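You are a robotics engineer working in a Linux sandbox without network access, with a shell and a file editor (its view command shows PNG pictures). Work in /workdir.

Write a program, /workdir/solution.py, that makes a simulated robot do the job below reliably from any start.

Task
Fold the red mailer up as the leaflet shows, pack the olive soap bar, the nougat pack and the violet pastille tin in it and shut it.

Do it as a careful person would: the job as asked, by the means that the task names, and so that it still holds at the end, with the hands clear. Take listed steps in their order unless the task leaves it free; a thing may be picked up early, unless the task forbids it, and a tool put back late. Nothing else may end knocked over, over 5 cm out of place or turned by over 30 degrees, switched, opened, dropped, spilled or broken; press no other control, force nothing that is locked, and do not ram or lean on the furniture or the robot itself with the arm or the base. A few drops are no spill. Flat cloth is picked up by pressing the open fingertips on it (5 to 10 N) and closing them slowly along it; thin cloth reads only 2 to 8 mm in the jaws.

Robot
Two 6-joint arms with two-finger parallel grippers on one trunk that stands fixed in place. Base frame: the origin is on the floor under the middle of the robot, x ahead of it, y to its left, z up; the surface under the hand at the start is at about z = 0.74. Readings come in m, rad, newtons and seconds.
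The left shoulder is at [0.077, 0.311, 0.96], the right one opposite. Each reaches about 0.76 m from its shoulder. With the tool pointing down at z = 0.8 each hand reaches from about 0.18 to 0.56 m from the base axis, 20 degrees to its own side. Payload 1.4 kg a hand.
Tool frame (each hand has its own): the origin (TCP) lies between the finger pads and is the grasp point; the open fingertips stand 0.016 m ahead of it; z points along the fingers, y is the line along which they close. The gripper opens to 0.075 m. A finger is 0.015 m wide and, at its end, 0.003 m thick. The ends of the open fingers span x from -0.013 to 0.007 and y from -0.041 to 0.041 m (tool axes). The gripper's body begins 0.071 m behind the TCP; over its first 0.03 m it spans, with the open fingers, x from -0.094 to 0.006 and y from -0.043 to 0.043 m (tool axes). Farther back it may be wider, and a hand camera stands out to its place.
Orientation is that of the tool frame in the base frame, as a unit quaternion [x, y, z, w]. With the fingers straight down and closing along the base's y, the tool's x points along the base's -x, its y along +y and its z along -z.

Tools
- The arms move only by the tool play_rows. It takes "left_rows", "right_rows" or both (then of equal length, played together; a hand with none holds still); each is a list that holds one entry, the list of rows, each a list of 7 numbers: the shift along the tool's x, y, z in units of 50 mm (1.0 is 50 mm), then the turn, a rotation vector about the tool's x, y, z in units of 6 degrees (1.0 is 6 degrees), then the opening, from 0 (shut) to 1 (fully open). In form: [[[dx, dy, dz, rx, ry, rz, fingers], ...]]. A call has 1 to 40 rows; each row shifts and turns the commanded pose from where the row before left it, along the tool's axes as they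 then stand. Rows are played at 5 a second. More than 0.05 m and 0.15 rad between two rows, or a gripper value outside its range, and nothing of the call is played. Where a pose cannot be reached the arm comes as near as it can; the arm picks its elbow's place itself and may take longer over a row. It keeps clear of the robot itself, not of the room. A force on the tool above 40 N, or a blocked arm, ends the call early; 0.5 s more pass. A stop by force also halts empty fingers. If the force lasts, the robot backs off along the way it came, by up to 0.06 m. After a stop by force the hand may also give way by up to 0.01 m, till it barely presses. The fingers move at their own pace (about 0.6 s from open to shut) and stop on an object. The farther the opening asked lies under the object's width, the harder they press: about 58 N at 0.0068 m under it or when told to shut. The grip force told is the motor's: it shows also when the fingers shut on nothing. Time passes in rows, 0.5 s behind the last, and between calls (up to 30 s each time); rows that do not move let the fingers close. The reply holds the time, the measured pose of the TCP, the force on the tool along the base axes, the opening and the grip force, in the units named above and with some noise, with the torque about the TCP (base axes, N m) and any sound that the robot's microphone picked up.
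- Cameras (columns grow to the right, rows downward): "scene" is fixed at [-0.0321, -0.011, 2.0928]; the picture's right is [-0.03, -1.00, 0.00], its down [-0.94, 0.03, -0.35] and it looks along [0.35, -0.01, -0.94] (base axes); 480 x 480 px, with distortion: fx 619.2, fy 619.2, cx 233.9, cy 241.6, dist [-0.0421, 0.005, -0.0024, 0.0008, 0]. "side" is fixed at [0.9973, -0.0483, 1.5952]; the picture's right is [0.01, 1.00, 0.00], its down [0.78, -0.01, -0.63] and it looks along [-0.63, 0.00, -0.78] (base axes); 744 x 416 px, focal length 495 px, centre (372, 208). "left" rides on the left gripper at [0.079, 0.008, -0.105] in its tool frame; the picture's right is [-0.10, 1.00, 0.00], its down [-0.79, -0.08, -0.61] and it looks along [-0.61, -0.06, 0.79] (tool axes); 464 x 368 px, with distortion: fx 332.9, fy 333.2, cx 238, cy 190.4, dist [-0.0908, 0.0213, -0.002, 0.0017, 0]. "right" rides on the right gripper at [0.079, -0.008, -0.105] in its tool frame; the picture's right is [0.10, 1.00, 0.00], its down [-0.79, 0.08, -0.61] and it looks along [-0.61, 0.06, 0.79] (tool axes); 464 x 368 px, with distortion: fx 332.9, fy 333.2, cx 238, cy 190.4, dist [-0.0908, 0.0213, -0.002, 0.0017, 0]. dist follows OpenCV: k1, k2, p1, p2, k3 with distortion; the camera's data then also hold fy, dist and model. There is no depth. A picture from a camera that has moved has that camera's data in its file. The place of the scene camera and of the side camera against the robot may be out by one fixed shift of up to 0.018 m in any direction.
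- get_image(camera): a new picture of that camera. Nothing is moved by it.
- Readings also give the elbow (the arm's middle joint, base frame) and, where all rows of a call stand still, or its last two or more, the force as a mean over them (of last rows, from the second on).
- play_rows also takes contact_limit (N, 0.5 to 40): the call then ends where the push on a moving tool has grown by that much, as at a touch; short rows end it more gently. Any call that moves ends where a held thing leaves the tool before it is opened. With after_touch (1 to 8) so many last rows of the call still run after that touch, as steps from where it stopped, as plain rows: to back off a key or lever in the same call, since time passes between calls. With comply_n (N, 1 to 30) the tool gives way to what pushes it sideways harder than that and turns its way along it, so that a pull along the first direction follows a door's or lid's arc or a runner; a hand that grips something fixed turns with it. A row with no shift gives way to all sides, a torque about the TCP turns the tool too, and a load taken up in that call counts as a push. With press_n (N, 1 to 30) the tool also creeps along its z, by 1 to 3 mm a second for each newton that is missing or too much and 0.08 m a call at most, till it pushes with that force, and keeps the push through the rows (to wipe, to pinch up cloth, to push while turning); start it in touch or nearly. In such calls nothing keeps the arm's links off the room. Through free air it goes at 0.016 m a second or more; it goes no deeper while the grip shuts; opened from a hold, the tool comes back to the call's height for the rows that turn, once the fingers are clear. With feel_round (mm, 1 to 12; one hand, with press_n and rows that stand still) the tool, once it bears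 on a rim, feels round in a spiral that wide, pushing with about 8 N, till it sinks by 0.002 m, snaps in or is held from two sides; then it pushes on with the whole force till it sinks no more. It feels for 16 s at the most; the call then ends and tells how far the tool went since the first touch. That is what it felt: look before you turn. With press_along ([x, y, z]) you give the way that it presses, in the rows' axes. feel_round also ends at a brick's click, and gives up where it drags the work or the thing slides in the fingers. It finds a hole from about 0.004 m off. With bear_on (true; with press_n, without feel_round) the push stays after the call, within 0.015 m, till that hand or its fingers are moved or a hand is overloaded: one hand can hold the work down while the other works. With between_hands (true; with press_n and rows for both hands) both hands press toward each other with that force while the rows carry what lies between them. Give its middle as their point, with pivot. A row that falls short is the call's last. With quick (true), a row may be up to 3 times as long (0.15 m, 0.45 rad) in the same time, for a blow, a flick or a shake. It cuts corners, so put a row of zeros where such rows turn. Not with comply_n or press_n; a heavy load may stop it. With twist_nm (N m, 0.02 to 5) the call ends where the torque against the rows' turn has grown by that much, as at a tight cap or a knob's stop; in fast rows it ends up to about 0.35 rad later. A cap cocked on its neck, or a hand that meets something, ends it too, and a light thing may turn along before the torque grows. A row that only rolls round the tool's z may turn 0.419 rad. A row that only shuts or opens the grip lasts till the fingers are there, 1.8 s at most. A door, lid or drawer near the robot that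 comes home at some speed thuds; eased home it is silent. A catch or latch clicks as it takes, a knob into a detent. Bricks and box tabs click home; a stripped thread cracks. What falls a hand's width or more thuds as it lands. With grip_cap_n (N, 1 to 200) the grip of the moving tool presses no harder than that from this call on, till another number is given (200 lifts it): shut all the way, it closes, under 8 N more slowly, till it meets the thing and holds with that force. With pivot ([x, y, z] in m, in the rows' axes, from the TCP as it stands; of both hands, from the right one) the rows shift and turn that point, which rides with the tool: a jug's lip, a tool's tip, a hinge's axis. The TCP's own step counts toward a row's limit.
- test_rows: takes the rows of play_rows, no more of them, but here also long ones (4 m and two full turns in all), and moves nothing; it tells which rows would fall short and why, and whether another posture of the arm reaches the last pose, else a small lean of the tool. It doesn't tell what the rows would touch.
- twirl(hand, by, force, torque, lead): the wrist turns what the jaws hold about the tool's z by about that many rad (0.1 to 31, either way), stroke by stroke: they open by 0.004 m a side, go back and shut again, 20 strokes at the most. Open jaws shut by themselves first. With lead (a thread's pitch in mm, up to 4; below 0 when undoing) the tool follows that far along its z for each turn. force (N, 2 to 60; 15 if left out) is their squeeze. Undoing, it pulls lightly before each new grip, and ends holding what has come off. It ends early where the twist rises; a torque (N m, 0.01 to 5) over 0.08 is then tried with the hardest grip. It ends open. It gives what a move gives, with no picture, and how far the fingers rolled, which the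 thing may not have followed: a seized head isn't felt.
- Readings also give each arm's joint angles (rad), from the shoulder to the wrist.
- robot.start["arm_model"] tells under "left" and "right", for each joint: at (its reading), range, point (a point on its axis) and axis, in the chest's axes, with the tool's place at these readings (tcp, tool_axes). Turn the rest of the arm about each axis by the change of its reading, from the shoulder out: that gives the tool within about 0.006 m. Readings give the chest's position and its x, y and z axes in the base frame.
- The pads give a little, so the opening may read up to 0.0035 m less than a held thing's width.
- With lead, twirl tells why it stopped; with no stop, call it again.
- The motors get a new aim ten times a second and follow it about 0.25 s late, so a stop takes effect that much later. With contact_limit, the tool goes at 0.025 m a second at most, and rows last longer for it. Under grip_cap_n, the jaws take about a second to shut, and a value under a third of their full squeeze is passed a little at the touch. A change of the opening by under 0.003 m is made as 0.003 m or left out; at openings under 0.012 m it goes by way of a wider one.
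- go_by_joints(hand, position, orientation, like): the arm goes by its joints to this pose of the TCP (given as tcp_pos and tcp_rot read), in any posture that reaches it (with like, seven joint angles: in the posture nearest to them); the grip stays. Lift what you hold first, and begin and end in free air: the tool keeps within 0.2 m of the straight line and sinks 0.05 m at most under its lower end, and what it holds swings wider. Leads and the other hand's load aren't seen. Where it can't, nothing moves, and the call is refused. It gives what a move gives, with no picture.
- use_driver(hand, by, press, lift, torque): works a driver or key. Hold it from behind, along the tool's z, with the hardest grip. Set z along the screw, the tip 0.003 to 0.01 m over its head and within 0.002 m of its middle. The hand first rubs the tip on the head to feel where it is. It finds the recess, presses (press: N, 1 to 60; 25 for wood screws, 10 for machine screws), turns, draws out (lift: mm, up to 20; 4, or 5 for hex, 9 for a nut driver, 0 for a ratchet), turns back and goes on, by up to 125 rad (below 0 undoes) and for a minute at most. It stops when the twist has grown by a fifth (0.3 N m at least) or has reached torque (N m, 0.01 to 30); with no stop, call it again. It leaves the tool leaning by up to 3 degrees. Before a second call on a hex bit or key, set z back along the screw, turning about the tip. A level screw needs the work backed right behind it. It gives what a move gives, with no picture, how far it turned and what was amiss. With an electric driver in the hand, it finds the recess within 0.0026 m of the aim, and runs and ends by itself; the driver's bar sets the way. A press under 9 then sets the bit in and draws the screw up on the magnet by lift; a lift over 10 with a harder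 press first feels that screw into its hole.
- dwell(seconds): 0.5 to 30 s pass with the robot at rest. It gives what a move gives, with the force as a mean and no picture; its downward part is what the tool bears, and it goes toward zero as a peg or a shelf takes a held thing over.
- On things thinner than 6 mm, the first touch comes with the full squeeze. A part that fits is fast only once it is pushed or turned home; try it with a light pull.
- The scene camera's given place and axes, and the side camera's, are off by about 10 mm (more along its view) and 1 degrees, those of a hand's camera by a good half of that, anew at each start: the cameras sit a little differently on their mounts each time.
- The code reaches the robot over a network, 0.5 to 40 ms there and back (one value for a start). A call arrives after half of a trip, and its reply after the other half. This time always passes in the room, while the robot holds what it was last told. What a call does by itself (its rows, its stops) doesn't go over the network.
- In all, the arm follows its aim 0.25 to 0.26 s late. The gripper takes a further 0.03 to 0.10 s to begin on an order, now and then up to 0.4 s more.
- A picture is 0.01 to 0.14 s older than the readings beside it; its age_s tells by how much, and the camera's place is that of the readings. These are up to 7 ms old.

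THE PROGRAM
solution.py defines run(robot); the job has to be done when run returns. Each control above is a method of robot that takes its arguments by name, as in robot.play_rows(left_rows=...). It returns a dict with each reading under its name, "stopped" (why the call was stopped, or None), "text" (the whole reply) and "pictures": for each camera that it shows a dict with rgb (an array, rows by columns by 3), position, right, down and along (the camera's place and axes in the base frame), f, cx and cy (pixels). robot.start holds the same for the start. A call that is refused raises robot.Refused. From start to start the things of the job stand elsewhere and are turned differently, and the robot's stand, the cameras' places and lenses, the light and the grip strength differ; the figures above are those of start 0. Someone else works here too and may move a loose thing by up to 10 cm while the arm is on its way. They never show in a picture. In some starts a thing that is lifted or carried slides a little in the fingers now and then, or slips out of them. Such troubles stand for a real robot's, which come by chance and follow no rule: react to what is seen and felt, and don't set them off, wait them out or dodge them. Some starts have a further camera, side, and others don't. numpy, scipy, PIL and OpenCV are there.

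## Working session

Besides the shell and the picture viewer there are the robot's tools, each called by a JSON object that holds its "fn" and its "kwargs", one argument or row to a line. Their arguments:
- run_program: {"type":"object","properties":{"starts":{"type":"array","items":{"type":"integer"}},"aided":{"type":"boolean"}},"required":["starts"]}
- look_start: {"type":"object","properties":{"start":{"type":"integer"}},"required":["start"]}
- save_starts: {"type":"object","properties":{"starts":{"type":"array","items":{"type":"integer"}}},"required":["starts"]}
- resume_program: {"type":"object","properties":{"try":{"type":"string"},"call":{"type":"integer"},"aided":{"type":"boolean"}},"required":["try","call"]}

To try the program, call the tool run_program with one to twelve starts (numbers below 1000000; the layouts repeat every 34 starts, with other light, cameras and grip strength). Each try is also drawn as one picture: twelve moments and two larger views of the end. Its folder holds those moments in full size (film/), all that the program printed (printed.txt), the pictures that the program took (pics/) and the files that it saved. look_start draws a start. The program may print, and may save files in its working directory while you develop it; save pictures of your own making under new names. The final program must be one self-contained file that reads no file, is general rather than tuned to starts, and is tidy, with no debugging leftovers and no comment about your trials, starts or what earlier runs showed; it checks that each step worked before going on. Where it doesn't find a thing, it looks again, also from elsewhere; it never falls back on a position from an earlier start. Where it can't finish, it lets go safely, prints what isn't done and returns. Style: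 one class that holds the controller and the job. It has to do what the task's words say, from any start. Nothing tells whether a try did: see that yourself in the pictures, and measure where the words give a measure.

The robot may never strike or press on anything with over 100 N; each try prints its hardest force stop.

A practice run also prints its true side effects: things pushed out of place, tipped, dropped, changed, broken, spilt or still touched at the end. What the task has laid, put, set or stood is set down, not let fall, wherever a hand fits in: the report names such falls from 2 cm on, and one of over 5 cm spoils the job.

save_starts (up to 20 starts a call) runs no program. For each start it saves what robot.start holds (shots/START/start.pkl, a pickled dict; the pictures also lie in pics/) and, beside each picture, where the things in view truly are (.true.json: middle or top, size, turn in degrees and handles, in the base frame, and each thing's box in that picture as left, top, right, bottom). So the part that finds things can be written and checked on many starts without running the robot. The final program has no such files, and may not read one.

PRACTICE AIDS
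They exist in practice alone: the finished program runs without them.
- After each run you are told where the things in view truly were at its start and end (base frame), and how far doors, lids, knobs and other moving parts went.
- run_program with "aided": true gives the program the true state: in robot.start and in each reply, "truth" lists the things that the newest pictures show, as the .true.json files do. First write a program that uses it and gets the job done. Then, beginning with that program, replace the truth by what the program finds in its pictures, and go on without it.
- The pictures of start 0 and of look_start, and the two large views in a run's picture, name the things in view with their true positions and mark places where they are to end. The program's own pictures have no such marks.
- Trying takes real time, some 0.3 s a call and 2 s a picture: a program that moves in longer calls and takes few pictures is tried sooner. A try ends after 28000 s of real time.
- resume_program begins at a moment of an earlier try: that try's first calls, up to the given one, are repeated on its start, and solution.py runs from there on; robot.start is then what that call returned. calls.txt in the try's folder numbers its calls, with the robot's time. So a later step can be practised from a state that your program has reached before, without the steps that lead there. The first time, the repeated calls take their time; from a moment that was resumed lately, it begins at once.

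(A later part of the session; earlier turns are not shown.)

```bash
cd /workdir; dev/lg 102 6812 'packing soap' | cut -c1-420; cat src/45_goods.py
```

```text
== 102_start6812
#375 19 packing soap bar | = B(437 -120 8) LT=89 LI=90 | = B(404 -92 0) e(0 3 0) | o soap unseen ss | = B(404 -93 0) | ~ STOP stopped in row 1 (left hand): the held thing left the tool; the commanded pose is now the measured one []
#398 !! While packing the soap bar: stopped in row 1 (left hand): the held thing left the tool; the commanded pose is now the measured one | = B(404 -92 0) e(0 3 0) lid=?/1
#410 22 packing soap bar | = B(404 -92 0) e(0 3 0) | o soap unseen ssl | o soap unseen ss | = B(404 -92 0) e(0 3 0) | = B(404 -93 0) | o soap ssl e(-2 2 1) in [8 49 11] -2 t0
#439 23 packing nougat pack | = B(406 -91 1) e(2 4 1) | = B(409 -93 2) e(1 3 1) | o noug ssr e(-2 2 -1) in [31 -30 11] -90 t0
#465 24 packing pastille tin | o past l e(3 -7 0) | = B(409 -93 2) e(1 3 1) | ~ STOP stopped in row 11 (left hand): the held thing left the tool; the commanded pose is now the measured one []
#479 !! While packing the pastille tin: stopped in row 11 (left hand): the held thing left the tool; the commanded pose is now the measured one | = B(409 -93 2) e(1 3 1) lid=?/-0
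#486 25 packing pastille tin | = B(409 -93 2) e(1 3 1) | o past unseen ssl | o past l e(5 -2 0) | ~ STOP stopped in row 3 (left hand): the held thing left the tool; the commanded pose is now the measured one []
#500 !! While packing the pastille tin: stopped in row 3 (left hand): the held thing left the tool; the commanded pose is now the measured one | ABORT mishaps | clock 949.3 real 1919 cpu 78

    # ------------------------------------------------------------------ handling the goods

    def room_at(self, hand, tip, axes, space, opening=0.9):
        """How easily (rad) a hand takes a pose, its fingers clear of all that isn't low."""
        fingers = self.finger_points(opening)[::7] @ axes.T + tip
        clear = space(fingers[fingers[:, 2] > TABLE + 0.022]).min() > 0.007 and fingers[:, 2].min() > TABLE
        return self.ease(hand, tip, axes, space) if clear else -1.0

    def gaze(self, hand, point, distances, yaws, slope=0):
        """Has a hand's camera look at a point, slope degrees off straight down or near that; None if it can't."""
        space, choices = self.surroundings(), []
        for distance, yaw, pitch in itertools.product(distances, yaws, slope + np.arange(-25, 21, 10)):
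            axes = self.lean(yaw, pitch)
            ray = axes @ [-0.42, 0, 0.91]
            tip = point - distance * ray - axes @ self.mount[hand][0]
            room = min(self.room_at(hand, tip, axes, space), 10 * (space(tip) - 0.02), 0.2)
            wish = np.cos(np.radians(pitch + 25 - slope)) - distance / 2 - abs(yaw - yaws[0]) / 3000
            choices.append((room + wish - 9 * (room < 0.05), tip, axes))
        score, tip, axes = max(choices, key=lambda choice: choice[0])
        if score < 0:
            return None
        self.travel(hand, (tip, axes, 1.0))
        return self.look(hand)

    def find(self, name):
        """Finds one of the goods with the fixed cameras, else with the hands' cameras from place after place."""
        self.goods.pop(name, None)
        views, pose = [self.look(camera) for camera in self.fixed], None
        for some in [views] + [[view] for view in views]:
            pose = self.spot(name, some) if pose is None else pose
        for (hand, s), (x, y) in itertools.product(SIDE.items(), [(0.2, 0.1), (0.38, 0.1), (0.25, 0.3)]):
            if pose is None:
                point = np.array([self.near + x, (self.left if s > 0 else self.right) - s * y, TABLE])
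                self.park(OTHER[hand])
                view = self.gaze(hand, point, [0.33], s * np.array([-90, -60, -30, 0, 30]))
                pose = view and self.spot(name, [view])
        if pose is None:
            self.decoys[name].clear()
            raise Hindered(f'the {name} is nowhere to be seen')
        self.goods[name] = pose

    def grasp_pose(self, place, yaw, pitch):
        """The pose of the jaws round a thing that lies on the table."""
        axes, height = self.lean(yaw, pitch), TABLE + 0.004 + 0.01 * np.sin(np.radians(pitch))
        return np.array([*place[:2], height]) + 0.003 * axes[:, 0] * [1, 1, 0], axes

    def best_grasp(self, name, pitch, space):
        """The hand, yaw and pitch by which one of the goods is taken most easily; None if it can't be."""
        (width, length, _), pose = GOODS[name], self.goods[name]
        others = np.vstack([self.outline(other, at) for other, at in self.goods.items() if other != name] + [FREE])
        yaws = [(yaw, 0) for yaw in range(-180, 180, 15)] if width == length else [
            (pose[2] + way + skew, abs(skew)) for way in (0, 180) for skew in (0, -12, 12)]
        best = (0.04, None)
        for hand, (yaw, skew) in itertools.product(SIDE, yaws):
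            tip, axes = self.grasp_pose(pose, yaw, pitch)
            fingers = tip + np.outer([-1, 1], axes[:, 1]) * (width / 2 + 0.015)
            room = min(self.room_at(hand, tip, axes, space), 0.35,
                       20 * (np.linalg.norm(fingers[:, None] - others, axis=-1).min() - 0.008))
            if room > best[0]:
                room = min(room, self.room_at(hand, tip - 0.06 * axes[:, 2], axes, space))
                score = room * (1 - skew / 20) - 0.0002 * abs(wrap(yaw + 20 * SIDE[hand]))
                best = max(best, (score, (hand, yaw, pitch)), key=lambda choice: choice[0])
        return best[1]

    def elbow_room(self, name, points):
        """How far points keep from the strip's ends and, with room for a finger, from the mailer and other goods."""
        things = [self.outline(other, at) for other, at in self.goods.items() if other != name]
        things = [np.linspace(outline, outline.mean(axis=0), 3).reshape(-1, 3) for outline in things]
        gaps = [KDTree(np.vstack(part)[:, :2]).query(points[..., :2])[0] - more
                for part, more in ((things + [FREE], 0.02), (self.card_points(), 0.006))]
        return np.vstack([gaps, self.room_on_table(points)]).min(axis=0)

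    def free_place(self, name, grasps, space, now, later):
        """One of the grasps, and a pose in which it can lay one of the goods out of the way of the steps that come now.

        Better still if the pose is out of the way of the later steps too, and if it can be packed from there."""
        xs, ys = np.arange(self.near, 0.7, 0.01), np.arange(self.right, self.left, 0.01)
        places = np.array(list(itertools.product(xs, ys)))
        places = places[self.elbow_room(name, places) > GOODS[name][0] / 2 + 0.006]
        poses = np.array([(*place, heading) for place in places for heading in range(-80, 81, 20)])
        outlines = np.array([self.outline(name, (0, 0, heading))[::3] for heading in range(-80, 81, 20)])
        outlines = (outlines + np.c_[places, np.zeros(len(places))][:, None, None]).reshape(-1, 8, 3)
        gap = self.elbow_room(name, outlines).min(axis=1) - 0.004
        if now:
            gap = np.minimum(gap, self.clear_of_work(outlines, now).min(axis=1) - 0.008)
        poses, outlines, gap = poses[gap > 0], outlines[gap > 0], gap[gap > 0]
        cost = -6 * np.minimum(gap, 0.025)
        if later and len(poses):
            cost += 0.3 * (self.clear_of_work(outlines, later).min(axis=1) < 0.012)
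        best = (np.inf, None)
        for hand, yaw, pitch in grasps:
            costs = (cost + np.linalg.norm(poses[:, :2] - [0.45, 0.25 * SIDE[hand]], axis=1)
                     + np.linalg.norm(poses[:, :2] - self.goods[name][:2], axis=1) / 2
                     + 0.0005 * np.abs(poses[:, 2] + 20 * SIDE[hand]))
            for index in np.argsort(costs)[:1500]:
                pose = poses[index]
                if costs[index] < best[0] and self.room_at(hand, *self.grasp_pose(pose, pose[2], pitch), space) > 0.15:
                    handy = self.room_at(hand, *self.grasp_pose(pose, pose[2], PACKING[name].pitch), space) > 0.15
                    best = min(best, (costs[index] + 0.15 * (not handy), ((hand, yaw, pitch), pose)),
                               key=lambda choice: choice[0])
        if best[1] is None:
            raise Hindered(f'there is no free place for the {name}')
        return best[1]

    def pull_nearer(self, name):
        """Draws one of the goods that can't be taken where it lies toward the robot, by one end, so that it trails."""
        pose, space = self.goods[name], self.surroundings(name)
        hand = 'left' if pose[1] > self.box[1] else 'right'
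        outward = np.degrees(np.arctan2(pose[1] - 0.3 * SIDE[hand], pose[0] - 0.06))
        choices = []
        for off, way, roll in itertools.product(range(-60, 61, 15), (-1, 1), (30, 42, 54)):
            pull, lengthwise = -0.1 * turn('z', outward + off)[:, 0], turn('z', pose[2])[:, 0]
            tip = [*pose[:2], TABLE + THICK] + lengthwise * np.sign(lengthwise @ pull) * (GOODS[name][1] / 2 - 0.016)
            axes = self.lean(outward + 90 * way, 0, -roll * way)
            gap = self.elbow_room(name, np.linspace(tip + pull / 3, tip + pull, 4)).min()
            room = min(self.room_at(hand, at, axes, space, 0.0) for at in (tip, tip + 0.03 * UP, tip + pull))
            score = min(room, 0.3) + 8 * min(gap, 0.03) - abs(off) / 1000 - roll / 2000 - (room < 0)
            choices.append((score, tip, axes, pull))
        score, tip, axes, pull = max(choices, key=lambda choice: choice[0])
        if score < 0:
            raise Hindered(f'the {name} is out of reach')
        self.travel(hand, (tip + 0.015 * UP, axes, 0.0), -0.015 * UP)
        self.settle(hand, 0.003)
        self.move(hand, (tip,), (None, None, None, -3.5 * UP), (tip + pull, None, None, 15 * pull - 3.5 * UP),
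                  step=0.008)
        self.shift(hand, 0.04 * UP)
        self.park(hand)
        self.find(name)

    def headroom(self, pose):
        """The way straight up from a place on the table to where a load may travel: higher beside the mat's parts."""
        return (0.085 if pose[1] < self.right + 0.09 else 0.04) * UP

    def pick(self, name, hand, yaw, pitch):
        """Takes one of the goods after a last look from close by; gives the middle of its underside in tool axes."""
        width, length, _ = GOODS[name]
        was = self.goods[name]
        tip, axes = self.grasp_pose(was, yaw, pitch)
        self.travel(hand, (tip + axes @ [0.012, 0, -0.06], axes, 1.0))
        pose = self.spot(name, [self.look(hand)], was)
        turned = 0 if pose is None or width == length else wrap(pose[2] - was[2], 180)
        self.decoys[name] = self.decoys[name] + [was] if pose is None else []
        if pose is None or np.linalg.norm(pose[:2] - was[:2]) > 0.025 or abs(turned) > 20:
            raise Hindered(f'the {name} is no longer where it was')
        self.goods[name] = pose
        tip, axes = self.grasp_pose(pose, yaw + turned, pitch)
        self.move(hand, (tip - 0.03 * axes[:, 2], axes, min(1.0, (width + 0.026) / JAW)))
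        self.settle(hand)
        self.move(hand, (tip,), (None, None, None, -3 * UP), (None,), (None, None, None, -UP), step=0.01)
        self.grip(hand, 0.0, grip_cap_n=PACKING[name].grip)
        if abs(self.width(hand) - width) > 0.007:
            raise Hindered(f'the {name} is not in the jaws')
        tip, axes = self.pose(hand)
        underside = (self.outline(name, self.goods.pop(name), 0.0) - tip) @ axes
        self.load = Load(name, hand, tip, axes, underside)
        self.shift(hand, self.headroom(pose))
        return underside.mean(axis=0) * [1, 0, 1]

    def set_down(self, name, hand, tip, axes, down, slide=FREE):
        """Carries one of the goods to a pose, coming in along down, sets it down there, slides it on and lets go."""
        width = GOODS[name][0]
        self.travel(hand, (tip - down, axes, 0.0), -0.01 * UP)
        self.settle(hand, 0.002)
        if self.width(hand) < 0.008:
            raise Hindered(f'the {name} has slipped out')
        self.load = None
        self.move(hand, (tip - 0.009 * down / -down[2],), step=0.012)
        with contextlib.suppress(Hindered):
            self.settle(hand, 0.002)
        self.move(hand, (tip + 0.003 * UP,), (tip + slide,), (tip + slide - 0.002 * UP,), step=0.004)
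        self.move(hand, (tip + slide, None, (width + 0.007) / JAW), (None,))
        self.move(hand, (tip + 0.015 * UP,), (tip - 1.2 * down,), step=0.012, grip_cap_n=200)

    def move_aside(self, name, now=(), later=()):
        """Lays one of the goods where it is out of the way of these steps and easy to take."""
        self.find(name)
        space = self.surroundings(name)
        grasps = [self.best_grasp(name, pitch, space) for pitch in (15, 30, 42, 0)]
        if not any(grasps):
            return self.pull_nearer(name)
        (hand, yaw, pitch), pose = self.free_place(name, filter(None, grasps), space, now, later)
        held, axes = self.pick(name, hand, yaw, pitch), self.lean(pose[2], pitch)
        self.set_down(name, hand, [*pose[:2], TABLE] - axes @ held, axes, -self.headroom(pose))
        self.goods[name] = pose
        self.park(hand)
        self.find(name)

    def look_inside(self, name, hand):
        """Looks for one of the goods in the box; gives its place (a, b) there and its heading, or None."""
        view = self.gaze(hand, self.at(0, PACKING[name].b / 2, 0.02), [0.25, 0.3, 0.36],
                         self.box[2] - SIDE[hand] * np.array([0, 30, 60, 90]))
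        self.park(hand)
        views = [self.look(camera) for camera in self.fixed]
        self.fit_mailer(views, ())
        pose = self.spot(name, views + [view] * bool(view), self.box, inside=True)
        if pose is not None:
            pose = turn('z', -self.box[2]) @ (pose - self.box)
            return pose if (np.abs(pose[:2]) < [0.045, 0.075]).all() else None

    def put_in(self, name, hand, yaw, pitch):
        """Takes one of the goods and sets it down in its place in the box."""
        a, b, slide, heading, _, tilt, _ = PACKING[name]
        self.carried.add(name)
        held = self.pick(name, hand, yaw, pitch)
        with contextlib.suppress(Hindered):
            self.track()
        level = turn('z', self.box[2])
        tilted = level @ (turn('y', -tilt) if heading else turn('x', tilt * np.sign(b)))
        axes = tilted @ self.lean(-SIDE[hand] * heading, pitch)
        underside = self.at(a, b, CARD + GOODS[name][0] / 2 * np.sin(np.radians(tilt)))
        beside = self.at(-0.04, 0.2 * SIDE[hand], 0.1)
        if self.room_at(hand, beside, axes, self.surroundings()) > 0.04:
            self.travel(hand, (beside, axes, 0.0))
        self.set_down(name, hand, underside - axes @ held, axes, -0.085 * (UP + tilted[:, 2] * [0.6, 0.6, 0]),
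                      slide * level[:, 0])

    def push_home(self, name, pose):
        """Slides one of the goods that lies amiss in the box toward its place, under the fingertips."""
        a, b, slide = PACKING[name][:3]
        hand = 'left' if pose[1] > 0 else 'right'
        spot = np.clip(pose[:2], [-0.03, -0.055], [0.015, 0.055])
        to = np.clip(spot + 1.2 * ([a + slide, b] - pose[:2]), [-0.03, -0.055], [0.02, 0.055])
        tip, end = self.at(*spot, CARD + THICK), self.at(*to, CARD + THICK)
        self.travel(hand, (tip + 0.02 * UP, self.aim(0, 20), 0.0), -0.05 * UP)
        self.settle(hand, 0.003)
        self.move(hand, (tip,), (None, None, None, -3.5 * UP), (end, None, None, 25 * (end - tip) - 3.5 * UP),
                  step=0.006)
        self.shift(hand, 0.09 * UP)
        return self.look_inside(name, hand)

    def pack(self, name):
        """Packs one of the goods, and sees that it lies clear of where the tuck flap and the wings will come."""
        self.slide(self.stations['packing'])
        pose = self.look_inside(name, 'left') if name in self.carried else None
        if pose is None:
            self.find(name)
            grasp = self.best_grasp(name, PACKING[name].pitch, self.surroundings(name))
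            if grasp is None:
                return self.move_aside(name)
            self.put_in(name, *grasp)
            pose = self.look_inside(name, grasp[0])
        for pushes in range(3):
            if pose is None:
                raise Hindered(f'the {name} is not in the box')
            a, b, _ = self.outline(name, pose).T
            astray = np.linalg.norm(pose[:2] - PACKING[name][:2]) > 0.025 and not pushes
            if pushes == 2 or not astray and a.min() > -0.044 and np.abs(b[a < 0.015]).max(initial=0) < 0.081:
                break
            pose = self.push_home(name, pose)
        self.packed[name] = pose
```

```bash
cd /workdir && ls && cat src/45_goods.py
```

```text
__pycache__
dev
pics
runs
shots
solution.py
src
src_074
src_076
src_082
src_083b
src_084
src_085
src_pre_tidy
start0
tmp

    # ------------------------------------------------------------------ handling the goods

    def room_at(self, hand, tip, axes, space, opening=0.9):
        """How easily (rad) a hand takes a pose, its fingers clear of all that isn't low."""
        fingers = self.finger_points(opening)[::7] @ axes.T + tip
        clear = space(fingers[fingers[:, 2] > TABLE + 0.022]).min() > 0.007 and fingers[:, 2].min() > TABLE
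        return self.ease(hand, tip, axes, space) if clear else -1.0

    def gaze(self, hand, point, distances, yaws, slope=0):
        """Has a hand's camera look at a point, slope degrees off straight down or near that; None if it can't."""
        space, choices = self.surroundings(), []
        for distance, yaw, pitch in itertools.product(distances, yaws, slope + np.arange(-25, 21, 10)):
            axes = self.lean(yaw, pitch)
            ray = axes @ [-0.42, 0, 0.91]
            tip = point - distance * ray - axes @ self.mount[hand][0]
            room = min(self.room_at(hand, tip, axes, space), 10 * (space(tip) - 0.02), 0.2)
            wish = np.cos(np.radians(pitch + 25 - slope)) - distance / 2 - abs(yaw - yaws[0]) / 3000
            choices.append((room + wish - 9 * (room < 0.05), tip, axes))
        score, tip, axes = max(choices, key=lambda choice: choice[0])
        if score < 0:
            return None
        self.travel(hand, (tip, axes, 1.0))
        return self.look(hand)

    def find(self, name):
        """Finds one of the goods with the fixed cameras, else with the hands' cameras from place after place."""
        self.goods.pop(name, None)
        views, pose = [self.look(camera) for camera in self.fixed], None
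        for some in [views] + [[view] for view in views]:
            pose = self.spot(name, some) if pose is None else pose
        for (hand, s), (x, y) in itertools.product(SIDE.items(), [(0.2, 0.1), (0.38, 0.1), (0.25, 0.3)]):
            if pose is None:
                point = np.array([self.near + x, (self.left if s > 0 else self.right) - s * y, TABLE])
                self.park(OTHER[hand])
                view = self.gaze(hand, point, [0.33], s * np.array([-90, -60, -30, 0, 30]))
                pose = view and self.spot(name, [view])
        if pose is None:
            self.decoys[name].clear()
            raise Hindered(f'the {name} is nowhere to be seen')
        self.goods[name] = pose

    def grasp_pose(self, place, yaw, pitch):
        """The pose of the jaws round a thing that lies on the table."""
        axes, height = self.lean(yaw, pitch), TABLE + 0.004 + 0.01 * np.sin(np.radians(pitch))
        return np.array([*place[:2], height]) + 0.003 * axes[:, 0] * [1, 1, 0], axes

    def best_grasp(self, name, pitch, space):
        """The hand, yaw and pitch by which one of the goods is taken most easily; None if it can't be."""
        (width, length, _), pose = GOODS[name], self.goods[name]
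        others = np.vstack([self.outline(other, at) for other, at in self.goods.items() if other != name] + [FREE])
        yaws = [(yaw, 0) for yaw in range(-180, 180, 15)] if width == length else [
            (pose[2] + way + skew, abs(skew)) for way in (0, 180) for skew in (0, -12, 12)]
        best = (0.04, None)
        for hand, (yaw, skew) in itertools.product(SIDE, yaws):
            tip, axes = self.grasp_pose(pose, yaw, pitch)
            fingers = tip + np.outer([-1, 1], axes[:, 1]) * (width / 2 + 0.015)
            room = min(self.room_at(hand, tip, axes, space), 0.35,
                       20 * (np.linalg.norm(fingers[:, None] - others, axis=-1).min() - 0.008))
            if room > best[0]:
                room = min(room, self.room_at(hand, tip - 0.06 * axes[:, 2], axes, space))
                score = room * (1 - skew / 20) - 0.0002 * abs(wrap(yaw + 20 * SIDE[hand]))
                best = max(best, (score, (hand, yaw, pitch)), key=lambda choice: choice[0])
        return best[1]

    def elbow_room(self, name, points):
        """How far points keep from the strip's ends and, with room for a finger, from the mailer and other goods."""
        things = [self.outline(other, at) for other, at in self.goods.items() if other != name]
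        things = [np.linspace(outline, outline.mean(axis=0), 3).reshape(-1, 3) for outline in things]
        gaps = [KDTree(np.vstack(part)[:, :2]).query(points[..., :2])[0] - more
                for part, more in ((things + [FREE], 0.02), (self.card_points(), 0.006))]
        return np.vstack([gaps, self.room_on_table(points)]).min(axis=0)

    def free_place(self, name, grasps, space, now, later):
        """One of the grasps, and a pose in which it can lay one of the goods out of the way of the steps that come now.

        Better still if the pose is out of the way of the later steps too, and if it can be packed from there."""
        xs, ys = np.arange(self.near, 0.7, 0.01), np.arange(self.right, self.left, 0.01)
        places = np.array(list(itertools.product(xs, ys)))
        places = places[self.elbow_room(name, places) > GOODS[name][0] / 2 + 0.006]
        poses = np.array([(*place, heading) for place in places for heading in range(-80, 81, 20)])
        outlines = np.array([self.outline(name, (0, 0, heading))[::3] for heading in range(-80, 81, 20)])
        outlines = (outlines + np.c_[places, np.zeros(len(places))][:, None, None]).reshape(-1, 8, 3)
        gap = self.elbow_room(name, outlines).min(axis=1) - 0.004
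        if now:
            gap = np.minimum(gap, self.clear_of_work(outlines, now).min(axis=1) - 0.008)
        poses, outlines, gap = poses[gap > 0], outlines[gap > 0], gap[gap > 0]
        cost = -6 * np.minimum(gap, 0.025)
        if later and len(poses):
            cost += 0.3 * (self.clear_of_work(outlines, later).min(axis=1) < 0.012)
        best = (np.inf, None)
        for hand, yaw, pitch in grasps:
            costs = (cost + np.linalg.norm(poses[:, :2] - [0.45, 0.25 * SIDE[hand]], axis=1)
                     + np.linalg.norm(poses[:, :2] - self.goods[name][:2], axis=1) / 2
                     + 0.0005 * np.abs(poses[:, 2] + 20 * SIDE[hand]))
            for index in np.argsort(costs)[:1500]:
                pose = poses[index]
                if costs[index] < best[0] and self.room_at(hand, *self.grasp_pose(pose, pose[2], pitch), space) > 0.15:
                    handy = self.room_at(hand, *self.grasp_pose(pose, pose[2], PACKING[name].pitch), space) > 0.15
                    best = min(best, (costs[index] + 0.15 * (not handy), ((hand, yaw, pitch), pose)),
                               key=lambda choice: choice[0])
        if best[1] is None:
            raise Hindered(f'there is no free place for the {name}')
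        return best[1]

    def pull_nearer(self, name):
        """Draws one of the goods that can't be taken where it lies toward the robot, by one end, so that it trails."""
        pose, space = self.goods[name], self.surroundings(name)
        hand = 'left' if pose[1] > self.box[1] else 'right'
        outward = np.degrees(np.arctan2(pose[1] - 0.3 * SIDE[hand], pose[0] - 0.06))
        choices = []
        for off, way, roll in itertools.product(range(-60, 61, 15), (-1, 1), (30, 42, 54)):
            pull, lengthwise = -0.1 * turn('z', outward + off)[:, 0], turn('z', pose[2])[:, 0]
            tip = [*pose[:2], TABLE + THICK] + lengthwise * np.sign(lengthwise @ pull) * (GOODS[name][1] / 2 - 0.016)
            axes = self.lean(outward + 90 * way, 0, -roll * way)
            gap = self.elbow_room(name, np.linspace(tip + pull / 3, tip + pull, 4)).min()
            room = min(self.room_at(hand, at, axes, space, 0.0) for at in (tip, tip + 0.03 * UP, tip + pull))
            score = min(room, 0.3) + 8 * min(gap, 0.03) - abs(off) / 1000 - roll / 2000 - (room < 0)
            choices.append((score, tip, axes, pull))
        score, tip, axes, pull = max(choices, key=lambda choice: choice[0])
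        if score < 0:
            raise Hindered(f'the {name} is out of reach')
        self.travel(hand, (tip + 0.015 * UP, axes, 0.0), -0.015 * UP)
        self.settle(hand, 0.003)
        self.move(hand, (tip,), (None, None, None, -3.5 * UP), (tip + pull, None, None, 15 * pull - 3.5 * UP),
                  step=0.008)
        self.shift(hand, 0.04 * UP)
        self.park(hand)
        self.find(name)

    def headroom(self, pose):
        """The way straight up from a place on the table to where a load may travel: higher beside the mat's parts."""
        return (0.085 if pose[1] < self.right + 0.09 else 0.04) * UP

    def pick(self, name, hand, yaw, pitch):
        """Takes one of the goods after a last look from close by; gives the middle of its underside in tool axes."""
        width, length, _ = GOODS[name]
        was = self.goods[name]
        tip, axes = self.grasp_pose(was, yaw, pitch)
        self.travel(hand, (tip + axes @ [0.012, 0, -0.06], axes, 1.0))
        pose = self.spot(name, [self.look(hand)], was)
        turned = 0 if pose is None or width == length else wrap(pose[2] - was[2], 180)
        self.decoys[name] = self.decoys[name] + [was] if pose is None else []
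        if pose is None or np.linalg.norm(pose[:2] - was[:2]) > 0.025 or abs(turned) > 20:
            raise Hindered(f'the {name} is no longer where it was')
        self.goods[name] = pose
        tip, axes = self.grasp_pose(pose, yaw + turned, pitch)
        self.move(hand, (tip - 0.03 * axes[:, 2], axes, min(1.0, (width + 0.026) / JAW)))
        self.settle(hand)
        self.move(hand, (tip,), (None, None, None, -3 * UP), (None,), (None, None, None, -UP), step=0.01)
        self.grip(hand, 0.0, grip_cap_n=PACKING[name].grip)
        if abs(self.width(hand) - width) > 0.007:
            raise Hindered(f'the {name} is not in the jaws')
        tip, axes = self.pose(hand)
        underside = (self.outline(name, self.goods.pop(name), 0.0) - tip) @ axes
        self.load = Load(name, hand, tip, axes, underside)
        self.shift(hand, self.headroom(pose))
        return underside.mean(axis=0) * [1, 0, 1]

    def set_down(self, name, hand, tip, axes, down, slide=FREE):
        """Carries one of the goods to a pose, coming in along down, sets it down there, slides it on and lets go."""
        width = GOODS[name][0]
        self.travel(hand, (tip - down, axes, 0.0), -0.01 * UP)
        self.settle(hand, 0.002)
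        if self.width(hand) < 0.008:
            raise Hindered(f'the {name} has slipped out')
        self.load = None
        self.move(hand, (tip - 0.009 * down / -down[2],), step=0.012)
        with contextlib.suppress(Hindered):
            self.settle(hand, 0.002)
        self.move(hand, (tip + 0.003 * UP,), (tip + slide,), (tip + slide - 0.002 * UP,), step=0.004)
        self.move(hand, (tip + slide, None, (width + 0.007) / JAW), (None,))
        self.move(hand, (tip + 0.015 * UP,), (tip - 1.2 * down,), step=0.012, grip_cap_n=200)

    def move_aside(self, name, now=(), later=()):
        """Lays one of the goods where it is out of the way of these steps and easy to take."""
        self.find(name)
        space = self.surroundings(name)
        grasps = [self.best_grasp(name, pitch, space) for pitch in (15, 30, 42, 0)]
        if not any(grasps):
            return self.pull_nearer(name)
        (hand, yaw, pitch), pose = self.free_place(name, filter(None, grasps), space, now, later)
        held, axes = self.pick(name, hand, yaw, pitch), self.lean(pose[2], pitch)
        self.set_down(name, hand, [*pose[:2], TABLE] - axes @ held, axes, -self.headroom(pose))
        self.goods[name] = pose
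        self.park(hand)
        self.find(name)

    def look_inside(self, name, hand):
        """Looks for one of the goods in the box; gives its place (a, b) there and its heading, or None."""
        view = self.gaze(hand, self.at(0, PACKING[name].b / 2, 0.02), [0.25, 0.3, 0.36],
                         self.box[2] - SIDE[hand] * np.array([0, 30, 60, 90]))
        self.park(hand)
        views = [self.look(camera) for camera in self.fixed]
        self.fit_mailer(views, ())
        pose = self.spot(name, views + [view] * bool(view), self.box, inside=True)
        if pose is not None:
            pose = turn('z', -self.box[2]) @ (pose - self.box)
            return pose if (np.abs(pose[:2]) < [0.045, 0.075]).all() else None

    def put_in(self, name, hand, yaw, pitch):
        """Takes one of the goods and sets it down in its place in the box."""
        a, b, slide, heading, _, tilt, _ = PACKING[name]
        self.carried.add(name)
        held = self.pick(name, hand, yaw, pitch)
        with contextlib.suppress(Hindered):
            self.track()
        level = turn('z', self.box[2])
        tilted = level @ (turn('y', -tilt) if heading else turn('x', tilt * np.sign(b)))
        axes = tilted @ self.lean(-SIDE[hand] * heading, pitch)
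        underside = self.at(a, b, CARD + GOODS[name][0] / 2 * np.sin(np.radians(tilt)))
        beside = self.at(-0.04, 0.2 * SIDE[hand], 0.1)
        if self.room_at(hand, beside, axes, self.surroundings()) > 0.04:
            self.travel(hand, (beside, axes, 0.0))
        self.set_down(name, hand, underside - axes @ held, axes, -0.085 * (UP + tilted[:, 2] * [0.6, 0.6, 0]),
                      slide * level[:, 0])

    def push_home(self, name, pose):
        """Slides one of the goods that lies amiss in the box toward its place, under the fingertips."""
        a, b, slide = PACKING[name][:3]
        hand = 'left' if pose[1] > 0 else 'right'
        spot = np.clip(pose[:2], [-0.03, -0.055], [0.015, 0.055])
        to = np.clip(spot + 1.2 * ([a + slide, b] - pose[:2]), [-0.03, -0.055], [0.02, 0.055])
        tip, end = self.at(*spot, CARD + THICK), self.at(*to, CARD + THICK)
        self.travel(hand, (tip + 0.02 * UP, self.aim(0, 20), 0.0), -0.05 * UP)
        self.settle(hand, 0.003)
        self.move(hand, (tip,), (None, None, None, -3.5 * UP), (end, None, None, 25 * (end - tip) - 3.5 * UP),
                  step=0.006)
        self.shift(hand, 0.09 * UP)
        return self.look_inside(name, hand)

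    def pack(self, name):
        """Packs one of the goods, and sees that it lies clear of where the tuck flap and the wings will come."""
        self.slide(self.stations['packing'])
        pose = self.look_inside(name, 'left') if name in self.carried else None
        if pose is None:
            self.find(name)
            grasp = self.best_grasp(name, PACKING[name].pitch, self.surroundings(name))
            if grasp is None:
                return self.move_aside(name)
            self.put_in(name, *grasp)
            pose = self.look_inside(name, grasp[0])
        for pushes in range(3):
            if pose is None:
                raise Hindered(f'the {name} is not in the box')
            a, b, _ = self.outline(name, pose).T
            astray = np.linalg.norm(pose[:2] - PACKING[name][:2]) > 0.025 and not pushes
            if pushes == 2 or not astray and a.min() > -0.044 and np.abs(b[a < 0.015]).max(initial=0) < 0.081:
                break
            pose = self.push_home(name, pose)
        self.packed[name] = pose
```

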